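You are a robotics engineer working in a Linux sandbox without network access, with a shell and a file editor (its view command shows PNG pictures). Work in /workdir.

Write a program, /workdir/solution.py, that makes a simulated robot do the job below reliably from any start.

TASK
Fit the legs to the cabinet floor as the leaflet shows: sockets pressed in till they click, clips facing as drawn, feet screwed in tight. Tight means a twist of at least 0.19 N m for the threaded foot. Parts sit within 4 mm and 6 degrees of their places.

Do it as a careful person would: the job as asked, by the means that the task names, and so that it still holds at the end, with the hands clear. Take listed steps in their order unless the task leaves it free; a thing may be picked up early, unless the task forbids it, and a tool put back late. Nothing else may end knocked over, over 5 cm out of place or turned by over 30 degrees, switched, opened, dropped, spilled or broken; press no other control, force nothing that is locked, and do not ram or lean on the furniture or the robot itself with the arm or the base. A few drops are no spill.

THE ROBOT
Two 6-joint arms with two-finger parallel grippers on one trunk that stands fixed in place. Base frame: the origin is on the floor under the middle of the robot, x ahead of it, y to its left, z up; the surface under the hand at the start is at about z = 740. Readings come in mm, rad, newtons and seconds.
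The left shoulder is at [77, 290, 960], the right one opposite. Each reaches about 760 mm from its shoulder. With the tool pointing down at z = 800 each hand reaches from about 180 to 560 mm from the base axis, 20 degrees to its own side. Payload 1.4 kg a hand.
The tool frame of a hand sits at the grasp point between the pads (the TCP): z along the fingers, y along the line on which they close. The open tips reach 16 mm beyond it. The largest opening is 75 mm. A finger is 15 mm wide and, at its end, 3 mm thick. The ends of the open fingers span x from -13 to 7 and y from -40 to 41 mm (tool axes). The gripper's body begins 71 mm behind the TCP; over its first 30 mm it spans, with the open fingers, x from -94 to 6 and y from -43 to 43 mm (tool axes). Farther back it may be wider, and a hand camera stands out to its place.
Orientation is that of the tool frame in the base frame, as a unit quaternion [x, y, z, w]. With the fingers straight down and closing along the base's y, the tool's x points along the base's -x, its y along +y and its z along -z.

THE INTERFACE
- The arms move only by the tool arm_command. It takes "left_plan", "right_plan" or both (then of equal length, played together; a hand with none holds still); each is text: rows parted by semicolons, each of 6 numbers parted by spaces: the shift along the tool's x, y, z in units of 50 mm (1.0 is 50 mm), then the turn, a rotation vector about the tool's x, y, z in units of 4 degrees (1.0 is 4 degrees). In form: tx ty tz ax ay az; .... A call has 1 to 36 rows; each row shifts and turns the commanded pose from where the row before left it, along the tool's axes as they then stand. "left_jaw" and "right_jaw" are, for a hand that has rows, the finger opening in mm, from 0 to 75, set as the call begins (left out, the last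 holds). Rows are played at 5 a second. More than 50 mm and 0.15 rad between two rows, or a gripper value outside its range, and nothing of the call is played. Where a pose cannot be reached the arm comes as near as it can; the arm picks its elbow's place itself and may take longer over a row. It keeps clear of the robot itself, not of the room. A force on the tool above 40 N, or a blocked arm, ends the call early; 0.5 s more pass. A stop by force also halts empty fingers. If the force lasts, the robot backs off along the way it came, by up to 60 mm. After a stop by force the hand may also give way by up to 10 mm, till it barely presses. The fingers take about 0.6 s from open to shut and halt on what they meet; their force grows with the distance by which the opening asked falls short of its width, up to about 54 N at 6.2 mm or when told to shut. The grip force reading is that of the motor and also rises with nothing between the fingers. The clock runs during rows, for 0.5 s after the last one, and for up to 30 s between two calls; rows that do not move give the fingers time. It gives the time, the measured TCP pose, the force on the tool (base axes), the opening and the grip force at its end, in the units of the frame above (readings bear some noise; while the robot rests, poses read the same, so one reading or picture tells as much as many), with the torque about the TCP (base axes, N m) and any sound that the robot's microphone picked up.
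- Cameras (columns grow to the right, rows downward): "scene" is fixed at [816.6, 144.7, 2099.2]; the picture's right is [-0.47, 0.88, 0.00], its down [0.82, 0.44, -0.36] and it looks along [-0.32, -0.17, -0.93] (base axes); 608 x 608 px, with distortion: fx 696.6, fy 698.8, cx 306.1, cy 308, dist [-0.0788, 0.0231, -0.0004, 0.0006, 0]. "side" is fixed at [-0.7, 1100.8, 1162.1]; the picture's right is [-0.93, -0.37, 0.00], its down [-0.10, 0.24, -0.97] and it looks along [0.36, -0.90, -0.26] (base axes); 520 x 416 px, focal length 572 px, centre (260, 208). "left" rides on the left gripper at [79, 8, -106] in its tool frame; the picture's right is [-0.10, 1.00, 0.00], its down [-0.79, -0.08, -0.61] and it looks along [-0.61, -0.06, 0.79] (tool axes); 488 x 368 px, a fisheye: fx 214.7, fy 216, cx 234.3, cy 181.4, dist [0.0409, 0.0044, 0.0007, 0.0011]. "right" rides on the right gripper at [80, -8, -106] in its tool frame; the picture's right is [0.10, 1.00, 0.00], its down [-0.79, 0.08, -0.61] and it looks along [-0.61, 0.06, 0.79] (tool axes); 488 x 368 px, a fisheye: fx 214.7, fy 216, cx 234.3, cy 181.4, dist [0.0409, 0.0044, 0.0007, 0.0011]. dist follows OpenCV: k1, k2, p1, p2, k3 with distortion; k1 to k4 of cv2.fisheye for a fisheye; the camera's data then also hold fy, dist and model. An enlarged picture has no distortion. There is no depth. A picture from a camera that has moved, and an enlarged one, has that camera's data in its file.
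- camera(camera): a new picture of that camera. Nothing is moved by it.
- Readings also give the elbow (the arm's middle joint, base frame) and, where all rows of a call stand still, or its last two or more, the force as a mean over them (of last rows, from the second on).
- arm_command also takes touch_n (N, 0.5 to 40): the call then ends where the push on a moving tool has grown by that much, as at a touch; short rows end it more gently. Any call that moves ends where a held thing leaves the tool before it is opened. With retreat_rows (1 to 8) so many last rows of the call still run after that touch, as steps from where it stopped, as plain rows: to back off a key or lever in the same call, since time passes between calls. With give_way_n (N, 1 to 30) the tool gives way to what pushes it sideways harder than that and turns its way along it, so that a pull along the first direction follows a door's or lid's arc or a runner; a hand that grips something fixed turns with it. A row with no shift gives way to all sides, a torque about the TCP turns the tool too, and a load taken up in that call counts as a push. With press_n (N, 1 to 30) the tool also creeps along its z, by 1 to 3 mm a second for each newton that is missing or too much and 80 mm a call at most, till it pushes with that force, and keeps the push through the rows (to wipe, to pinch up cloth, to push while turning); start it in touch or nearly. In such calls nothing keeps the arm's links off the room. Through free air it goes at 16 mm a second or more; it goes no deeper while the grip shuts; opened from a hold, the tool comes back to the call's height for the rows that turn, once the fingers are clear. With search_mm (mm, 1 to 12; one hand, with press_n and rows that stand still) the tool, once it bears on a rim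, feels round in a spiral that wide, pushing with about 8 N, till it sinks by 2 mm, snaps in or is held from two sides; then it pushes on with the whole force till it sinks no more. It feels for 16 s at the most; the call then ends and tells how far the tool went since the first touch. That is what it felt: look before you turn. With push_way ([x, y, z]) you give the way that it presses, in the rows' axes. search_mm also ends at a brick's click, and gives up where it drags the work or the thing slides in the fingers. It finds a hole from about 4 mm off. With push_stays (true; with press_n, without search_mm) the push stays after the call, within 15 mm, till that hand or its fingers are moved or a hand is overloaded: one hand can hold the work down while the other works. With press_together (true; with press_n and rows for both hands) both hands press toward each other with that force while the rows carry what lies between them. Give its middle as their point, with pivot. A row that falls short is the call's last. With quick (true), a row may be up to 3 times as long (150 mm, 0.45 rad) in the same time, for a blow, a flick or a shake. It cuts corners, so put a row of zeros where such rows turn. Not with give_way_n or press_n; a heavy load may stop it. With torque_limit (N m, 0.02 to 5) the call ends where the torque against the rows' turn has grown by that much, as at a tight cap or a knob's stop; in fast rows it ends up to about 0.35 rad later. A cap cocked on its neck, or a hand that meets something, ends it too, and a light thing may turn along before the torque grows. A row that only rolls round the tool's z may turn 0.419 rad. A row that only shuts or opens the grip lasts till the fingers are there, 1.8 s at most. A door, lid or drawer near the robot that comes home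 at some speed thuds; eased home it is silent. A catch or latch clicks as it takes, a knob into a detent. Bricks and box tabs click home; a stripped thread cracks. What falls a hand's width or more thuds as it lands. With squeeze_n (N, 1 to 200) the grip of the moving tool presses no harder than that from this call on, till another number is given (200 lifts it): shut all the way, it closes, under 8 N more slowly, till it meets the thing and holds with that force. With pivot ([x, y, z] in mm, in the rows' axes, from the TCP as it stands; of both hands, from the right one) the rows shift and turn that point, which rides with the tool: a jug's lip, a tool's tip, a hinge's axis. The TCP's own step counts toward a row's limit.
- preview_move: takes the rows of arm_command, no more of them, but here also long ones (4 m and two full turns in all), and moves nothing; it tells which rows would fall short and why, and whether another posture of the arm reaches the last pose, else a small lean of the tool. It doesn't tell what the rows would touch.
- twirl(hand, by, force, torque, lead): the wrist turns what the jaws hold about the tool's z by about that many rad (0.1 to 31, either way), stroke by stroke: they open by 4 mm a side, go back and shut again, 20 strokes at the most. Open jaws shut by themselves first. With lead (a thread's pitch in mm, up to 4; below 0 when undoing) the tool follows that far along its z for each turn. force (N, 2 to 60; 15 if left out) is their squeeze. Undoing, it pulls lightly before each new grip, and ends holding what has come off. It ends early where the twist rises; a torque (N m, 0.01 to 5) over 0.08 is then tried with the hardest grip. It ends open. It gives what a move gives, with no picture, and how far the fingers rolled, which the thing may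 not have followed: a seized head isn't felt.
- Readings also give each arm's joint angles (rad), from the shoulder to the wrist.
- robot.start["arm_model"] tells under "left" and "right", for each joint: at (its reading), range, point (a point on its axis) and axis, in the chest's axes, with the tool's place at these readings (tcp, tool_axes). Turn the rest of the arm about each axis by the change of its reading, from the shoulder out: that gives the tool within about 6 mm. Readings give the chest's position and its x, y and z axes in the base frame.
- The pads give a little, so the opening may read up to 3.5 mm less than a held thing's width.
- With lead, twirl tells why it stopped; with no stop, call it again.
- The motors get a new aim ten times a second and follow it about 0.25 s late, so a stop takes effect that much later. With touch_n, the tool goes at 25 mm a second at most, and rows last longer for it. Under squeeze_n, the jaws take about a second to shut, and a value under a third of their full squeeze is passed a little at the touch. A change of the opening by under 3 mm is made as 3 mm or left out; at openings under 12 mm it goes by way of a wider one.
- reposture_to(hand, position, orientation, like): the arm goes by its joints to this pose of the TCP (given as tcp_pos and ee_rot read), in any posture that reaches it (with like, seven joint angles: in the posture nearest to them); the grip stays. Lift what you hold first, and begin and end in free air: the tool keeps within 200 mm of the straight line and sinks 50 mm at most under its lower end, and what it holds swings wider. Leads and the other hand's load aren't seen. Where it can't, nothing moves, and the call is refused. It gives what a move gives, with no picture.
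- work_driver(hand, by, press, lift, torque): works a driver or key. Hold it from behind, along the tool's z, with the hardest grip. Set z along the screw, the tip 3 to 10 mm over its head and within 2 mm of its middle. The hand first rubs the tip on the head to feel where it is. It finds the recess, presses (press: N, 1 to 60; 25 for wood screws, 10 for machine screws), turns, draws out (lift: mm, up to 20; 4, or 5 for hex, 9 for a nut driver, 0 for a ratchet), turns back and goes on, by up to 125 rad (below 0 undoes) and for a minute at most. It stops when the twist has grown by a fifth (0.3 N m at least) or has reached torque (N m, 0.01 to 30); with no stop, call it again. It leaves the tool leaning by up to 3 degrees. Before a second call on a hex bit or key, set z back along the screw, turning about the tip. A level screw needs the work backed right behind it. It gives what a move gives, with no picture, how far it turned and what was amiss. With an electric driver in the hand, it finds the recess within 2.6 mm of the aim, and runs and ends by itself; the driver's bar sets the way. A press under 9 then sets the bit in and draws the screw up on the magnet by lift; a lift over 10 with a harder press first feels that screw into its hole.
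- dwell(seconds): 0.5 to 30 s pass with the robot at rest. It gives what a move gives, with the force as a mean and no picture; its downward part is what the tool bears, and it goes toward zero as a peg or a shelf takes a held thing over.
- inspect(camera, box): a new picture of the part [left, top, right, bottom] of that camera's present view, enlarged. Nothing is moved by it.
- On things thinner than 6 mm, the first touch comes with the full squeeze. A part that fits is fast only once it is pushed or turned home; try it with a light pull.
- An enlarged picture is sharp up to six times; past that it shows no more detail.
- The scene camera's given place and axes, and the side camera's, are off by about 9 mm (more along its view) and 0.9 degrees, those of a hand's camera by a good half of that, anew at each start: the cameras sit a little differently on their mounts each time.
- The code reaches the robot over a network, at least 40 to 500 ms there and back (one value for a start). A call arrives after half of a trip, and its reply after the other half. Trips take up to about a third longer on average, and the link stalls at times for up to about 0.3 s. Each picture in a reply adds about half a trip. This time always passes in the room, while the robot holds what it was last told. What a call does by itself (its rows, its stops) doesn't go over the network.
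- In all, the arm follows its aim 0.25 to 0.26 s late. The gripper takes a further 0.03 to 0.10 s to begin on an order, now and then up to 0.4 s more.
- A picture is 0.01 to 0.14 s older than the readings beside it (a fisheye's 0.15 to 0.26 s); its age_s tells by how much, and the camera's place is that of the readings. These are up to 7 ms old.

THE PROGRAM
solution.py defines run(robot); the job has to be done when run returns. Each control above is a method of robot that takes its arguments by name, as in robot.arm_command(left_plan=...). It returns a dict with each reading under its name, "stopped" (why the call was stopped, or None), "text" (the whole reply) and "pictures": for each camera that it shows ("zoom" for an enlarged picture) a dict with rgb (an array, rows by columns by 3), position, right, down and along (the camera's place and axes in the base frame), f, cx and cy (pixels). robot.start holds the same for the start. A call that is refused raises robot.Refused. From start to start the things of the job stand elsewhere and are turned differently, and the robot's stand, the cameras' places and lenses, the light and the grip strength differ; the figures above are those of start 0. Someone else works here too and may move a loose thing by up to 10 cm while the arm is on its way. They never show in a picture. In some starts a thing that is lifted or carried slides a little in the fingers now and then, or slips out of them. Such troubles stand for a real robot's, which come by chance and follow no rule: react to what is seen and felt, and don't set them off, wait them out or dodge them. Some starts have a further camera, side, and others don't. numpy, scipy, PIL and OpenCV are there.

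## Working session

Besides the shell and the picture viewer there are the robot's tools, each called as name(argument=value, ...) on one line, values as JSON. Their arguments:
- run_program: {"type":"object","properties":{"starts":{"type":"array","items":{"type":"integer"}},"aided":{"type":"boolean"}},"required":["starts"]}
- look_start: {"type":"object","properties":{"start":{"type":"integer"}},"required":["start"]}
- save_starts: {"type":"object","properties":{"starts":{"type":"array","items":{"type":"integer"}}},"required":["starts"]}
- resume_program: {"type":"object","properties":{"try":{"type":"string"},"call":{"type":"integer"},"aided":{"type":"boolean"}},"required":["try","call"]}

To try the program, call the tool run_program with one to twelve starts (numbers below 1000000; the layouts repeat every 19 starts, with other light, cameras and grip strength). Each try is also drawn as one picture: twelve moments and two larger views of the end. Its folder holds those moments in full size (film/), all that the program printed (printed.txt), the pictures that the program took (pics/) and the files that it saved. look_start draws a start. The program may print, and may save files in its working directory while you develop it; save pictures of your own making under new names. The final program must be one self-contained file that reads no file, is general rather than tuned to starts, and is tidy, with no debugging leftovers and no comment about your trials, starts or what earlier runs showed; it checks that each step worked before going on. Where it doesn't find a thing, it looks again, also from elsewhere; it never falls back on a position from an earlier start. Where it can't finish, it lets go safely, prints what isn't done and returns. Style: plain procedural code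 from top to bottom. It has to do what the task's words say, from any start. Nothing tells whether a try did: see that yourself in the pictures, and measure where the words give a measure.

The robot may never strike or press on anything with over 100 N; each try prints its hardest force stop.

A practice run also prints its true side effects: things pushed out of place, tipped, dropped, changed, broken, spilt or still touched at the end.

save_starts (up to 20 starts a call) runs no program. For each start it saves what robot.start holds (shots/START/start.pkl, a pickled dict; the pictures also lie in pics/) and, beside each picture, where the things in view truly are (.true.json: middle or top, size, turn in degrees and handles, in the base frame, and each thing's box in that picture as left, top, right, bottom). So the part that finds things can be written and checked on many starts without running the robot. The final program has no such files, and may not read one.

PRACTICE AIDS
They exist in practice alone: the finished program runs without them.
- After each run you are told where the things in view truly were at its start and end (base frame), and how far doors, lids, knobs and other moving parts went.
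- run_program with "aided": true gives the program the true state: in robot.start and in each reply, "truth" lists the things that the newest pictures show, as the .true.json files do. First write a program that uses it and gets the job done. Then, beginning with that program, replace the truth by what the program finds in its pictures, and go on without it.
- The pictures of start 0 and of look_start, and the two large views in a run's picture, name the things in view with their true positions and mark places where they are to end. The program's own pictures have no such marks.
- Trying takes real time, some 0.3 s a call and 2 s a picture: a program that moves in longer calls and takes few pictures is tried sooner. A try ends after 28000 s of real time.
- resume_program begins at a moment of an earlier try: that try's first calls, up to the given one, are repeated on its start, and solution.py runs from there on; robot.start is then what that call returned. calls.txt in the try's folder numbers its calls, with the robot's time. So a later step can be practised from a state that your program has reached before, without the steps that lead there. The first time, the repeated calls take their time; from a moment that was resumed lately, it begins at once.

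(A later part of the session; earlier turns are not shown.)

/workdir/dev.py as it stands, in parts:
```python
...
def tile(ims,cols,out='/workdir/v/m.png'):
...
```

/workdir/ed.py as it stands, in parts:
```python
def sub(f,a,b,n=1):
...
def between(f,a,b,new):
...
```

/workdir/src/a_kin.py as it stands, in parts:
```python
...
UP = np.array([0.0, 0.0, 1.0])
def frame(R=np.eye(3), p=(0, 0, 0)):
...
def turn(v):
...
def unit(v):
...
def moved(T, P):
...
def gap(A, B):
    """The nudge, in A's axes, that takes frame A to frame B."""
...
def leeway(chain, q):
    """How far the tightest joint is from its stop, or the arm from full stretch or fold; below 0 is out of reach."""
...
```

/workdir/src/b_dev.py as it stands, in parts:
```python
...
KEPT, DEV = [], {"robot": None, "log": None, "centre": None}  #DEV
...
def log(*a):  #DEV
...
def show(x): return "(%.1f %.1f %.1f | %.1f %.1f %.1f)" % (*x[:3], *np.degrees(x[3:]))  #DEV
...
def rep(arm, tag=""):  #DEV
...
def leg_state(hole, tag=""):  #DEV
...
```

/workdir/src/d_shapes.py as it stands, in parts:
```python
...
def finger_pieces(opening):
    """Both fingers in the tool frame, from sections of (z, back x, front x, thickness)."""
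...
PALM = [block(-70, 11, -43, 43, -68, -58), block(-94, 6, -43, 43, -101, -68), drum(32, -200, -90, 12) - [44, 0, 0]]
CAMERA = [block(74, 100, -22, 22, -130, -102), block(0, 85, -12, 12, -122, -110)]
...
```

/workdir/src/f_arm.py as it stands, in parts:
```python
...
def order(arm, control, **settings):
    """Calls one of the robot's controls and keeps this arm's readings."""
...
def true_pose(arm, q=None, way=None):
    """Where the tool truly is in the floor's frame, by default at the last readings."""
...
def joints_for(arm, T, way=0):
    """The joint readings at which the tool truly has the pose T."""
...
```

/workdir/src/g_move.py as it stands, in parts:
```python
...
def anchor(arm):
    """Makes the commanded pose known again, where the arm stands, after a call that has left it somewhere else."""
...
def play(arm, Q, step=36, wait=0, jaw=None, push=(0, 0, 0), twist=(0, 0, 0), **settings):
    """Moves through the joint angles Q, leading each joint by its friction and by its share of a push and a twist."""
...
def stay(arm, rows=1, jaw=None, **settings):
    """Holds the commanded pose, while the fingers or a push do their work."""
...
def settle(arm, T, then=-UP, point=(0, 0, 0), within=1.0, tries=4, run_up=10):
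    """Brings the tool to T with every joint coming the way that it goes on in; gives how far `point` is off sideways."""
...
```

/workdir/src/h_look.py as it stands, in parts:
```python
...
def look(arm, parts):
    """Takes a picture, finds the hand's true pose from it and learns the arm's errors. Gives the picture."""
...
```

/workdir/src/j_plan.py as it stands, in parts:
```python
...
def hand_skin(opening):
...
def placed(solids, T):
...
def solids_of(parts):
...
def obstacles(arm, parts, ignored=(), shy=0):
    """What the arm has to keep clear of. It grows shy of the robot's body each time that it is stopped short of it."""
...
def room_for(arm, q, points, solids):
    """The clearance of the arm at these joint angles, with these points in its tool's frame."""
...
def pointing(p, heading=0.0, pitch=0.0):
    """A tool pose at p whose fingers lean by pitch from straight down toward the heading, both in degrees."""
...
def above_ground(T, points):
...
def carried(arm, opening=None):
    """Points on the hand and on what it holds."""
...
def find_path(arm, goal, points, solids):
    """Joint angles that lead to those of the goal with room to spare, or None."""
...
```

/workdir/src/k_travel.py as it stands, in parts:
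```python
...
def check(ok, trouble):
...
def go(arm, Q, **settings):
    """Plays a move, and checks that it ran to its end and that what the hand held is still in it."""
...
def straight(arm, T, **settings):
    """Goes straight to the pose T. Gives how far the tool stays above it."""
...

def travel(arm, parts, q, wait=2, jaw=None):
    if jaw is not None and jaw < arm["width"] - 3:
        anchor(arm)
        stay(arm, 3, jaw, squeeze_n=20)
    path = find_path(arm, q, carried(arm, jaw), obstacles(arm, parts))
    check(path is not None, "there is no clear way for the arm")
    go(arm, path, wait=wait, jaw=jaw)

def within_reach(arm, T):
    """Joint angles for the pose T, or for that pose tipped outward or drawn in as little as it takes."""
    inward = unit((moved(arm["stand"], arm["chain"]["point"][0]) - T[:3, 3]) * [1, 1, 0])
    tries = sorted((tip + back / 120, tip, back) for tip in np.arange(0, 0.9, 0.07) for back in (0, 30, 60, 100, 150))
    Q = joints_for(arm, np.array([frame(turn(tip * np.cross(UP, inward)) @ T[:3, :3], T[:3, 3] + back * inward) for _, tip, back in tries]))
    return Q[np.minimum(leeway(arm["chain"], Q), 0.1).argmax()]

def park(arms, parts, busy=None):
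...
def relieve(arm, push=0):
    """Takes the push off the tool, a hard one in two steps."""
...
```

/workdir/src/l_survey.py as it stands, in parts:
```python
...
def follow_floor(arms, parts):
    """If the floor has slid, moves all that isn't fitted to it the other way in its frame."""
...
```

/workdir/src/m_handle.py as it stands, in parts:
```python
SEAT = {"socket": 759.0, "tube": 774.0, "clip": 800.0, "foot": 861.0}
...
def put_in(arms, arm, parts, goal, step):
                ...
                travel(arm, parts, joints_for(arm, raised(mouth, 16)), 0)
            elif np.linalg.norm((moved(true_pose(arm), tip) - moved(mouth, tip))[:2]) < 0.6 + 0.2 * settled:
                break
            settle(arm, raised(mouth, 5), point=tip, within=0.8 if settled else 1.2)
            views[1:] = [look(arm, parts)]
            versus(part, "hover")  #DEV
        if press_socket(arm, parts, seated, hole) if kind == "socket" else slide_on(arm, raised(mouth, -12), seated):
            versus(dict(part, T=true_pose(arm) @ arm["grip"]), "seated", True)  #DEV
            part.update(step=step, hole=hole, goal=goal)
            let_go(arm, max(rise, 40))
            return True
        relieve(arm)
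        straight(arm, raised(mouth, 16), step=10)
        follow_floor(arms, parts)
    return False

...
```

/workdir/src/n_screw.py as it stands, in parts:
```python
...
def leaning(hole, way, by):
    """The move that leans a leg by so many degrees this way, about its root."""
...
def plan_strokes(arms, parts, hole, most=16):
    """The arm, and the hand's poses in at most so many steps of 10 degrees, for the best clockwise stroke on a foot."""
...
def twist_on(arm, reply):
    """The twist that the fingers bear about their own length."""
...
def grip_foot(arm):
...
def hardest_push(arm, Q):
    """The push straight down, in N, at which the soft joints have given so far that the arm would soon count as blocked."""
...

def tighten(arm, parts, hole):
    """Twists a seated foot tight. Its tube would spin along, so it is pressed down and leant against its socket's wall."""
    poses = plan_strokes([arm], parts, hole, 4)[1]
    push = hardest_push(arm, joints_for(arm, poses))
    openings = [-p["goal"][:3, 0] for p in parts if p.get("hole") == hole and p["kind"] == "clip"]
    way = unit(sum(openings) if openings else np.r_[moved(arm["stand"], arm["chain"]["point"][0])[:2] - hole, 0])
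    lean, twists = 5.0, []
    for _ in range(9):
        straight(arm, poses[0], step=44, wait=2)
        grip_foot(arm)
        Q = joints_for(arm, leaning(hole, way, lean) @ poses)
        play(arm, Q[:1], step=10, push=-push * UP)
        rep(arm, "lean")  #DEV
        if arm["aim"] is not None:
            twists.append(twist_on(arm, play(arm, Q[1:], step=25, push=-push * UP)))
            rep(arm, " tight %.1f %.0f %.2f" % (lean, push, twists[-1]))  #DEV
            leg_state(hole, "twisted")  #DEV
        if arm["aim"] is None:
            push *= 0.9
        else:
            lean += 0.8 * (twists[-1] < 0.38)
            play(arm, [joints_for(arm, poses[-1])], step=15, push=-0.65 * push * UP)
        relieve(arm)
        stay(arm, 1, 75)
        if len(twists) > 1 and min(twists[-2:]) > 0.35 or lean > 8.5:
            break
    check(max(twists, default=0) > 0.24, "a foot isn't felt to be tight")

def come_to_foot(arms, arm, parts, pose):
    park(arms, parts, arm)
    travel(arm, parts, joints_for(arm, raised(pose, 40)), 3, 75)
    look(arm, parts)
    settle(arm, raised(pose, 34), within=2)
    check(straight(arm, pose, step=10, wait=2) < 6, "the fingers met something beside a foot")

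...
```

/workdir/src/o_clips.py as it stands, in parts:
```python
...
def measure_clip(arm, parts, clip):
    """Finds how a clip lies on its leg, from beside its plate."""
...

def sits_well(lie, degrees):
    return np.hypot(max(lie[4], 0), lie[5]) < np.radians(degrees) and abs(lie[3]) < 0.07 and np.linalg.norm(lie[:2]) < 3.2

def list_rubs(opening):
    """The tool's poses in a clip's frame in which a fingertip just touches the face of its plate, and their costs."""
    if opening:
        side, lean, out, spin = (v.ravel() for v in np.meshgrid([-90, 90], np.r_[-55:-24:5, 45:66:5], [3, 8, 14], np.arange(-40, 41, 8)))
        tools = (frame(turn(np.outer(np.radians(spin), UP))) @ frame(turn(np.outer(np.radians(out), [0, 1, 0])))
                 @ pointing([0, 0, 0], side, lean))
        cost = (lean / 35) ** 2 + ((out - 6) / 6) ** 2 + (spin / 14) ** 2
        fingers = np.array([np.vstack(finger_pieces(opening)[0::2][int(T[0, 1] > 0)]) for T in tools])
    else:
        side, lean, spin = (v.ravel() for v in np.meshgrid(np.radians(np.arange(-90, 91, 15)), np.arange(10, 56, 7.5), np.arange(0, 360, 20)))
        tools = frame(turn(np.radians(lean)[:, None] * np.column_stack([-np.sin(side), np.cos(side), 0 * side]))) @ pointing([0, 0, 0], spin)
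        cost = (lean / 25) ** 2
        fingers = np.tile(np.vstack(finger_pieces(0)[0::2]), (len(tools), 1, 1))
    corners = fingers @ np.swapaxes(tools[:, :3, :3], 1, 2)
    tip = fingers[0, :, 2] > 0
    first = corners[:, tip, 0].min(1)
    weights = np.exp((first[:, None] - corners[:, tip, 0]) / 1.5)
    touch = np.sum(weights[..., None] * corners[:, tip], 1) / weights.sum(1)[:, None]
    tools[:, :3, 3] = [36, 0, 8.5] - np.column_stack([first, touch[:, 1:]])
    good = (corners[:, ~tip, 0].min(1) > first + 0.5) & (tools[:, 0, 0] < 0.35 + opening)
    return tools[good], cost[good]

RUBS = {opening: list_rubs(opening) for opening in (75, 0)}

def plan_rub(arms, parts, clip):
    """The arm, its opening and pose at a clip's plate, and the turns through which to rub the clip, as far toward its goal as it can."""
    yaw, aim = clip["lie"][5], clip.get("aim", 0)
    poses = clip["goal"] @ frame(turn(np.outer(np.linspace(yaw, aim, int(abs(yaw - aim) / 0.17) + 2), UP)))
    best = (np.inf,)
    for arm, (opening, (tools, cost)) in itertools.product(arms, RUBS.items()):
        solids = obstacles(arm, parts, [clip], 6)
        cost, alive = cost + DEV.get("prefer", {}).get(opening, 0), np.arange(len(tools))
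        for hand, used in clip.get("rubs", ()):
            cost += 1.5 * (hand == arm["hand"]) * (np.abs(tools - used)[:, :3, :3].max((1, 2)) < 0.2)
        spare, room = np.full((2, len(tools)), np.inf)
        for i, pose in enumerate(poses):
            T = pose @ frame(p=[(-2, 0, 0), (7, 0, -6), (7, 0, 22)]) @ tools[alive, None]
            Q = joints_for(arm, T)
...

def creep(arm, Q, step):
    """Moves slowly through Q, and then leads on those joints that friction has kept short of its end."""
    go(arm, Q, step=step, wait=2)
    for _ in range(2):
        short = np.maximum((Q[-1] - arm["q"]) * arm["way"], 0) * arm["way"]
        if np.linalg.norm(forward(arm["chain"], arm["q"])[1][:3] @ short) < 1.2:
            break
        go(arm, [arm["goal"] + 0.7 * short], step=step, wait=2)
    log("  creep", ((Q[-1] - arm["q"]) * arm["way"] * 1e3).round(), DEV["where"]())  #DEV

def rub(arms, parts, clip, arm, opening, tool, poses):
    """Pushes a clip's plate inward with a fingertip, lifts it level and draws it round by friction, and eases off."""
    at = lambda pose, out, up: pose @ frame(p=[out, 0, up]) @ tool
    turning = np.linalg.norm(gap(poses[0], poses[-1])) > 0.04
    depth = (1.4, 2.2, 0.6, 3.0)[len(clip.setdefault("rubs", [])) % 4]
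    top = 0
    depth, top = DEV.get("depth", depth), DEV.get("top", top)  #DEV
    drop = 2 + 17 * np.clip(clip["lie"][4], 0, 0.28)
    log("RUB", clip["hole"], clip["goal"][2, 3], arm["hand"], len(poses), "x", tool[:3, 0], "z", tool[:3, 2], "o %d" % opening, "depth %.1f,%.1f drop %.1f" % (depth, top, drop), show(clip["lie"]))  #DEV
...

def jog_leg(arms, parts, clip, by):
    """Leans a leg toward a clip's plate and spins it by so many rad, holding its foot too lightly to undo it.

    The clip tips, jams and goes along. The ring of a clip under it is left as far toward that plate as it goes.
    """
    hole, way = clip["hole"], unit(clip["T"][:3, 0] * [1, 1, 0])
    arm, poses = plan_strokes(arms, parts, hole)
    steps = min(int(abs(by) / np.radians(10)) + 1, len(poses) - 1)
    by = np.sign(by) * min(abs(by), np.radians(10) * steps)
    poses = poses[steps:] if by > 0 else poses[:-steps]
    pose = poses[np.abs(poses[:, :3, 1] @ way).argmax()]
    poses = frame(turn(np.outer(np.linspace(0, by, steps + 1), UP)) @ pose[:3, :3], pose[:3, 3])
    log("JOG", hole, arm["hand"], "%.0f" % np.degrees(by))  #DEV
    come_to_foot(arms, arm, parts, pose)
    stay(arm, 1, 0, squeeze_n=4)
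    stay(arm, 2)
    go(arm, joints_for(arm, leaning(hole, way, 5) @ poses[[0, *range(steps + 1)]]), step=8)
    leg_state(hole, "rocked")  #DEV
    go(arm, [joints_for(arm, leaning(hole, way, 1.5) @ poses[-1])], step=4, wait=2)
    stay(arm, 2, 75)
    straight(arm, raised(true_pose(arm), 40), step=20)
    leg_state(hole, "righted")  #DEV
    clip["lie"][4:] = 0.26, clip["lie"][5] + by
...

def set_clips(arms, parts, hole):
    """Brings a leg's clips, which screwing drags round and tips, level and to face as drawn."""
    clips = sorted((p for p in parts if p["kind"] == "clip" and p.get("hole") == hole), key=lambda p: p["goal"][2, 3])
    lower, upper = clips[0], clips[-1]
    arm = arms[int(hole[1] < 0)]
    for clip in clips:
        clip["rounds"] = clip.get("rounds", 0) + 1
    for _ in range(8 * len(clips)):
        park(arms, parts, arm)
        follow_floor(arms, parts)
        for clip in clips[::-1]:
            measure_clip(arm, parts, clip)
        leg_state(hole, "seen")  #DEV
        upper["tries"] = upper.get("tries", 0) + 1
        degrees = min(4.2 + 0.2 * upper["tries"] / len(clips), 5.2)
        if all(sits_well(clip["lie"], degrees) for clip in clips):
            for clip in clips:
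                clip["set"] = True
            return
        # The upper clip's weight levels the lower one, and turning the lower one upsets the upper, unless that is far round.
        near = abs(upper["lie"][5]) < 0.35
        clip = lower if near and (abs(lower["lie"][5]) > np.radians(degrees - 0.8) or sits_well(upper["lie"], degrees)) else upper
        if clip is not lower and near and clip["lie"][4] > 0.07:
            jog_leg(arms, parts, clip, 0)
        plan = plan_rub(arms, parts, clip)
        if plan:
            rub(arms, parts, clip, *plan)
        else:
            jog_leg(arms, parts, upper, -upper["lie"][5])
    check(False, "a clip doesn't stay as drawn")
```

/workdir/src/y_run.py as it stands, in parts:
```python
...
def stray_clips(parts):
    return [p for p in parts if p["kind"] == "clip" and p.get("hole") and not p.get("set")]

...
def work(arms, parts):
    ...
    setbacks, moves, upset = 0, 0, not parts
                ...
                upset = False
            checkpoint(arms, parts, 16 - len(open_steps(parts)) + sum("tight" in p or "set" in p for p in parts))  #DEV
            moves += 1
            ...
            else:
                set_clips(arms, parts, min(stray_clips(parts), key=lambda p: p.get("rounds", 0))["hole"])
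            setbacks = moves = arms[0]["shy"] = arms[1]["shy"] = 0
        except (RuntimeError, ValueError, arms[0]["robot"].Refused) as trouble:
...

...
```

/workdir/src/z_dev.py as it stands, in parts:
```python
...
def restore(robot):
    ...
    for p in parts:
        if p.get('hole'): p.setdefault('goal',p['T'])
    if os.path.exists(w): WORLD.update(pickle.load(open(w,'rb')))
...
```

View /workdir/v/m.png

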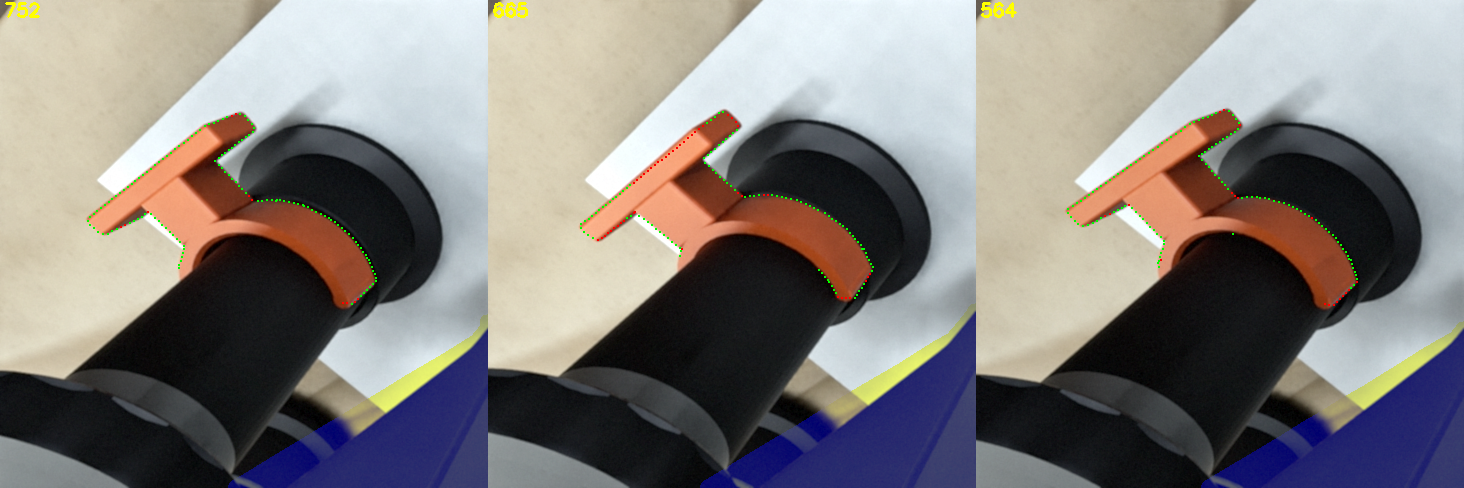

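```bash
cd /workdir && cp src/o_clips.py o_clips_052.py
python3 - <<'E'
from ed import *
between('o_clips.py','def sits_well','def creep','''def sits_well(lie, degrees):
    return np.hypot(1.6 * max(lie[4], 0), lie[5]) < np.radians(degrees) and abs(lie[3]) < 0.07 and np.linalg.norm(lie[:2]) < 3.2

def list_rubs(opening):
    """The tool's poses in a clip's frame in which a fingertip just touches the face of its plate, their costs and their ways out.

    Open fingers straddle the leg and lean aside past its foot; shut ones lean in from the front.
    """
    if opening:
        side, lean, out, spin = (v.ravel() for v in np.meshgrid([-90, 90], np.r_[-55:-24:5, 45:66:5], [3, 8, 14], np.arange(-40, 41, 8)))
        tools = (frame(turn(np.outer(np.radians(spin), UP))) @ frame(turn(np.outer(np.radians(out), [0, 1, 0])))
                 @ pointing([0, 0, 0], side, lean))
        cost = (lean / 35) ** 2 + ((out - 6) / 6) ** 2 + (spin / 14) ** 2
        fingers = np.array([np.vstack(finger_pieces(opening)[0::2][int(T[0, 1] > 0)]) for T in tools])
        away = np.outer(np.sign(tools[:, 1, 2]), [0, -48, 0]) + [6, 0, 20]
    else:
        side, lean, spin = (v.ravel() for v in np.meshgrid(np.radians(np.arange(-90, 91, 15)), np.arange(10, 56, 7.5), np.arange(0, 360, 20)))
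        tools = frame(turn(np.radians(lean)[:, None] * np.column_stack([-np.sin(side), np.cos(side), 0 * side]))) @ pointing([0, 0, 0], spin)
        cost = 5 + (lean / 25) ** 2
        fingers = np.tile(np.vstack(finger_pieces(0)[0::2]), (len(tools), 1, 1))
        away = np.tile([10.0, 0, 25], (len(tools), 1))
    corners = fingers @ np.swapaxes(tools[:, :3, :3], 1, 2)
    tip = fingers[0, :, 2] > 0
    first = corners[:, tip, 0].min(1)
    weights = np.exp((first[:, None] - corners[:, tip, 0]) / 1.5)
    touch = np.sum(weights[..., None] * corners[:, tip], 1) / weights.sum(1)[:, None]
    tools[:, :3, 3] = [36, 0, 8.5] - np.column_stack([first, touch[:, 1:]])
    good = (corners[:, ~tip, 0].min(1) > first + 0.5) & (tools[:, 0, 0] < 0.35 + opening)
    return tools[good], cost[good], away[good]

RUBS = {opening: list_rubs(opening) for opening in (75, 0)}

def plan_rub(arms, parts, clip, shy):
    """The arm, its opening, pose and way out at a clip's plate, and the turns through which to rub it, as far toward its goal as it can."""
    yaw = clip["lie"][5]
    # The finger slips and the arm falls short, so the aim lies beyond the goal.
    aim = -np.sign(yaw) * (min(0.025 + 0.3 * abs(yaw), 0.14) + clip.get("beyond", 0)) if abs(yaw) > 0.04 else yaw
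    poses = clip["goal"] @ frame(turn(np.outer(np.linspace(yaw, aim, int(abs(yaw - aim) / 0.17) + 2), UP)))
    riders = [p for p in parts if p["kind"] == "clip" and p.get("hole") == clip["hole"] and p["goal"][2, 3] > clip["goal"][2, 3]]
    best = (np.inf,)
    for arm, (opening, (tools, cost, away)) in itertools.product(arms, RUBS.items()):
        fixed = obstacles(arm, parts, [clip, *riders], shy)
        for hand, used in clip.get("rubs", ()):
            cost = cost + 2.5 * (hand == arm["hand"]) * (np.abs(tools - used)[:, :3, :3].max((1, 2)) < 0.3)
        stops = frame(p=np.stack([0 * away + [-2, 0, 0], 0 * away + [6, 0, -6], away / 2 + [3, 0, -3], away], 1)) @ tools[:, None]
        alive, (spare, room) = np.arange(len(tools)), np.full((2, len(tools)), np.inf)
        for i, pose in enumerate(poses):
            solids = fixed + placed(solids_of(riders), pose @ np.linalg.inv(poses[0]))
            T = pose @ stops[alive]
            Q = joints_for(arm, T)
            spare[alive] = np.minimum(spare[alive], leeway(arm["chain"], Q).min(1)) * (above_ground(T[:, 1], np.vstack(PALM + CAMERA)) > 5)
            Q, alive = Q[spare[alive] > 0.04], alive[spare[alive] > 0.04]
            for k in range(4):
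                if len(alive):
                    room[alive] = np.minimum(room[alive], room_for(arm, Q[:, k], hand_skin(opening), solids))
                    Q, alive = Q[room[alive] > 3], alive[room[alive] > 3]
            if not len(alive):
                break
            total = cost[alive] + 300 / (room[alive] ** 2 + 5) + 0.25 / spare[alive] + (i < len(poses) - 1) * (12 + 4 * (len(poses) - i))
            if total.min() < best[0] and (i > 1 or i == len(poses) - 1):
                best = (total.min(), arm, opening, tools[alive[total.argmin()]], away[alive[total.argmin()]], poses[:i + 1])
    log("  plan %.1f" % best[0], shy)  #DEV
    return best[1:]

''')
between('o_clips.py','def rub(','def jog_leg','''def rub(arms, parts, clip, arm, opening, tool, away, poses):
    """Pushes a clip's plate inward with a fingertip, lifts it level and draws it round by friction, and eases off.

    The depth varies from try to try, as the arm errs: a clip that rides on another takes less of it.
    """
    at = lambda pose, out, up: pose @ frame(p=[out, 0, up]) @ tool
    tries = len(clip.setdefault("rubs", []))
    depth = (3.0, 2.2, 3.8, 2.6)[tries % 4] - 0.8 * (clip["goal"][2, 3] > SEAT["clip"]) - 0.6 * (not opening)
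    top = (0.5, 1.5, 0)[tries % 3]
    drop = 2 + 17 * np.clip(clip["lie"][4], 0, 0.28)
    log("RUB", clip["hole"], clip["goal"][2, 3], arm["hand"], len(poses), "x", tool[:3, 0], "z", tool[:3, 2], "o %d" % opening, "depth %.1f,%.1f drop %.1f" % (depth, top, drop), show(clip["lie"]))  #DEV
    tip = moved(np.linalg.inv(tool), [36, 0, 8.5])  #DEV
    DEV["where"] = lambda: (moved(np.linalg.inv(DEV["pose"]) @ true_pose(arm), tip) - moved(tool, tip)).round(1)  #DEV
    DEV["pose"] = poses[0]  #DEV
    clip["rubs"].append((arm["hand"], tool))
    park(arms, parts, arm)
    travel(arm, parts, joints_for(arm, poses[0] @ frame(p=away) @ tool), 2, opening)
    look(arm, parts)
    straight(arm, at(poses[0], 6, -drop), step=10, wait=2)
    look(arm, parts)
    settle(arm, at(poses[0], 4.5, -drop), unit(UP - poses[0][:3, 0]), within=1.3, tries=3, run_up=3)
    creep(arm, joints_for(arm, np.array([at(poses[0], 3, 0.5 - drop), at(poses[0], -depth, top)]), arm["way"]), 2)
    leg_state(clip["hole"], "lifted")  #DEV
    if np.linalg.norm(gap(poses[0], poses[-1])) > 0.01:
        DEV["pose"] = poses[-1]  #DEV
        creep(arm, joints_for(arm, at(poses[1:], -depth, top), arm["way"]), 4)
        leg_state(clip["hole"], "drawn")  #DEV
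    straight(arm, at(poses[-1], 4, top + 2), step=1.2)
    straight(arm, poses[-1] @ frame(p=away) @ tool, step=10)
    leg_state(clip["hole"], "left")  #DEV
    clip.update(T=poses[-1], lie=gap(clip["goal"], poses[-1]))

''')
between('o_clips.py','def set_clips',None,'''def set_clips(arms, parts, hole):
    """Brings a leg's clips, which screwing drags round and tips, level and to face as drawn. Counts how often they are seen so."""
    everywhere = [p for p in parts if p["kind"] == "clip" and p.get("hole")]
    clips = sorted((p for p in everywhere if p["hole"] == hole), key=lambda p: p["goal"][2, 3])
    lower, upper, arm = clips[0], clips[-1], arms[int(hole[1] < 0)]
    rubbed, jogs = None, 0
    if all(p["checks"] == 1 for p in everywhere):
        park(arms, parts, arm)
        order(arm, "dwell", seconds=30)
    for tries in range(10 * len(clips)):
        park(arms, parts, arm)
        follow_floor(arms, parts)
        for clip in clips[::-1]:
            measure_clip(arm, parts, clip)
        leg_state(hole, "seen")  #DEV
        degrees = min(4.2 + 0.6 * lower["checks"] + 0.1 * tries + 0.5 * lower["rounds"], 5.2)
        if all(sits_well(clip["lie"], degrees) for clip in clips):
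            for clip in clips:
                clip["checks"] += 1
            return
        for clip in everywhere:
            clip["checks"] = min(clip["checks"], int(clip["hole"] != hole))
        if rubbed:
            short = rubbed["lie"][5] * np.sign(rubbed["was"]) > 0.06 and abs(rubbed["was"]) < 0.35
            rubbed["beyond"] = min(rubbed.get("beyond", 0) + 0.03, 0.09) * short
        # Turning the lower clip takes the upper along and upsets it, but the upper's weight keeps the lower level.
        turns = [lower, upper] if abs(lower["lie"][5]) > np.radians(degrees - 0.7) or sits_well(upper["lie"], degrees) else [upper]
        if turns[0] is not lower and upper["lie"][4] > 0.07 and jogs < 1 + (abs(upper["lie"][5]) > 0.2):
            jog_leg(arms, parts, upper, -upper["lie"][5] * (abs(upper["lie"][5]) > 0.05))
            rubbed, jogs = None, jogs + 1
            continue
        plans = ((clip, plan_rub(arms, parts, clip, shy)) for clip in turns[:len(clips)] for shy in (6, 0, -3))
        rubbed, plan = next((pair for pair in plans if pair[1]), (None, None))
        if plan:
            rubbed["was"], jogs = rubbed["lie"][5], 0
            rub(arms, parts, rubbed, *plan)
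        else:
            jog_leg(arms, parts, upper, -upper["lie"][5] + 0.3 * (abs(upper["lie"][5]) < 0.05) * (-1) ** tries)
    for clip in clips:
        clip["rounds"] += 1
''')
between('k_travel.py','def travel','def within_reach','''def travel(arm, parts, q, wait=2, jaw=None):
    """Goes to the joint angles q by a clear way. The fingers take their opening before it, or after it if they lack the room."""
    solids = obstacles(arm, parts)
    if jaw is not None and jaw < arm["width"] - 3:
        anchor(arm)
        stay(arm, 3, jaw, squeeze_n=20)
    cramped = jaw is not None and jaw > arm["width"] + 3 and room_for(arm, arm["q"][None], carried(arm, jaw), solids)[0] < 12
    path = find_path(arm, q, carried(arm, None if cramped else jaw), solids)
    check(path is not None, "there is no clear way for the arm")
    go(arm, path, wait=wait, jaw=None if cramped else jaw)
    if cramped:
        stay(arm, 4, jaw)

''')
between('n_screw.py','def tighten','def come_to_foot','''def tighten(arm, parts, hole):
    """Twists a seated foot tight. Its tube would spin along, so it is pressed down and leant against its socket's wall.

    The less the arm can press down, the more it pushes aside; both together would pry the socket out.
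    """
    poses = plan_strokes([arm], parts, hole, 4)[1]
    push = hardest_push(arm, joints_for(arm, poses))
    openings = [-p["goal"][:3, 0] for p in parts if p.get("hole") == hole and p["kind"] == "clip"]
    way = unit(sum(openings) if openings else np.r_[moved(arm["stand"], arm["chain"]["point"][0])[:2] - hole, 0])
    Q, twists = joints_for(arm, leaning(hole, way, 5.3) @ poses), []
    for _ in range(8):
        most = (40 - push) / 4.5
        force = min(1.2 * len(twists), most) * way - push * UP
        straight(arm, poses[0], step=44, wait=2)
        grip_foot(arm)
        play(arm, Q[:1], step=10, push=force)
        rep(arm, "lean")  #DEV
        if arm["aim"] is not None:
            twists.append(twist_on(arm, play(arm, Q[1:], step=25, push=force)))
            rep(arm, " tight %.1f %.0f %.2f" % (force @ way, push, twists[-1]))  #DEV
            leg_state(hole, "twisted")  #DEV
        if arm["aim"] is None:
            push *= 0.9
        else:
            play(arm, [joints_for(arm, poses[-1])], step=15, push=-0.65 * push * UP)
        relieve(arm)
        stay(arm, 1, 75)
        if len(twists) > 1 and (twists[-1] > 0.44 or 1.2 * len(twists) > most + 1.1 and max(twists) > 0.27):
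            break
    check(max(twists, default=0) > 0.24, "a foot isn't felt to be tight")

''')
sub('n_screw.py','''    tighten(arm, parts, hole)
    straight''','''    foot["turned"] -= 300
    tighten(arm, parts, hole)
    straight''')
sub('y_run.py','''p.get("hole") and not p.get("set")]''','''p.get("hole") and p["checks"] < 2]''')
sub('m_handle.py','part.update(step=step, hole=hole, goal=goal)','part.update(step=step, hole=hole, goal=goal, checks=0, rounds=0)')
sub('y_run.py','''sum("tight" in p or "set" in p for p in parts)''','''sum("tight" in p or p.get("checks", 0) > 1 for p in parts)''')
sub('y_run.py','''                set_clips(arms, parts, min(stray_clips(parts), key=lambda p: p.get("rounds", 0))["hole"])
''','''                clip = min(stray_clips(parts), key=lambda p: (p["checks"] + 2 * (p["rounds"] > 2), p["rounds"], -p["goal"][2, 3]))
                if clip["rounds"] > 2:
                    return
                set_clips(arms, parts, clip["hole"])
''')
sub('z_dev.py',"p.setdefault('goal',p['T'])","p.setdefault('goal',p['T']);p.setdefault('checks',0);p.setdefault('rounds',0)")
E
cat t5.py | head -20; cat src/b_cam.py
```

```text
from t7 import *
for i in [int(a) for a in sys.argv[1:]] or SETS:
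    V,P,S,arms,m=survey_data(i)
    for n in('zl','zr','zm'): V[n]['hidden']=paint(V[n],[SHELF],S,3)
    t=time.time();F=find_parts([v for n,v in V.items() if n!='scene'],[]);print('%.0fs'%(time.time()-t),end=' ');judge(F,i)

def view_of(picture):
    R = np.array([picture["right"], picture["down"], picture["along"]], float).T
    f = float(picture["f"])
    return {"rgb": np.asarray(picture["rgb"]), "T": frame(Rot.from_matrix(R).as_matrix(), picture["position"]),
            "f": np.array([f, picture.get("fy") or f], float), "c": np.array([picture["cx"], picture["cy"]], float) - 0.5,
            "model": picture.get("model"), "dist": picture.get("dist")}

def to_pixels(view, P):
    """Points in the camera's own axes -> pixels."""
    x, y, z = P[..., 0], P[..., 1], P[..., 2]
    if view["model"] == "fisheye":
        k = view["dist"]
        r = np.hypot(x, y) + 1e-9
        t = np.arctan2(r, z)
        t2 = t * t
        s = t * (1 + t2 * (k[0] + t2 * (k[1] + t2 * (k[2] + t2 * k[3])))) / r
        x, y = x * s, y * s
    else:
        z = np.maximum(z, 1.0)
        x, y = x / z, y / z
        if view["dist"] is not None:
            k1, k2, p1, p2, k3 = view["dist"]
            r2 = np.minimum(x * x + y * y, 2.0)
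            s = 1 + r2 * (k1 + r2 * (k2 + r2 * k3))
            x, y = x * s + 2 * p1 * x * y + p2 * (r2 + 2 * x * x), y * s + p1 * (r2 + 2 * y * y) + 2 * p2 * x * y
    return np.stack([x, y], -1) * view["f"] + view["c"]

def project(view, P):
    return to_pixels(view, (np.asarray(P, float) - view["T"][:3, 3]) @ view["T"][:3, :3])

def rays(view, uv):
    """Pixels -> unit directions in the base frame."""
    xy = (np.asarray(uv, float) - view["c"]) / view["f"]
    if view["model"] == "fisheye":
        k = view["dist"]
        r = np.linalg.norm(xy, axis=-1, keepdims=True) + 1e-9
        t = r.copy()
        for _ in range(12):
            t2 = t * t
            t = r / (1 + t2 * (k[0] + t2 * (k[1] + t2 * (k[2] + t2 * k[3]))))
        d = np.concatenate([xy / r * np.sin(t), np.cos(t)], -1)
    else:
        d = np.concatenate([xy, np.ones_like(xy[..., :1])], -1)
        for _ in range(8 if view["dist"] is not None else 0):
            d[..., :2] += (uv - to_pixels(view, d)) / view["f"]
        d /= np.linalg.norm(d, axis=-1, keepdims=True)
    return d @ view["T"][:3, :3].T

def on_level(view, uv, z):
    d, o = rays(view, uv), view["T"][:3, 3]
    return o + d * ((z - o[2]) / np.minimum(d[..., 2:], -1e-3))

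def sample(image, uv):
    uv = np.asarray(uv, np.float32)
    return cv2.remap(image, uv[..., 0], uv[..., 1], cv2.INTER_LINEAR, borderMode=cv2.BORDER_REPLICATE)
```

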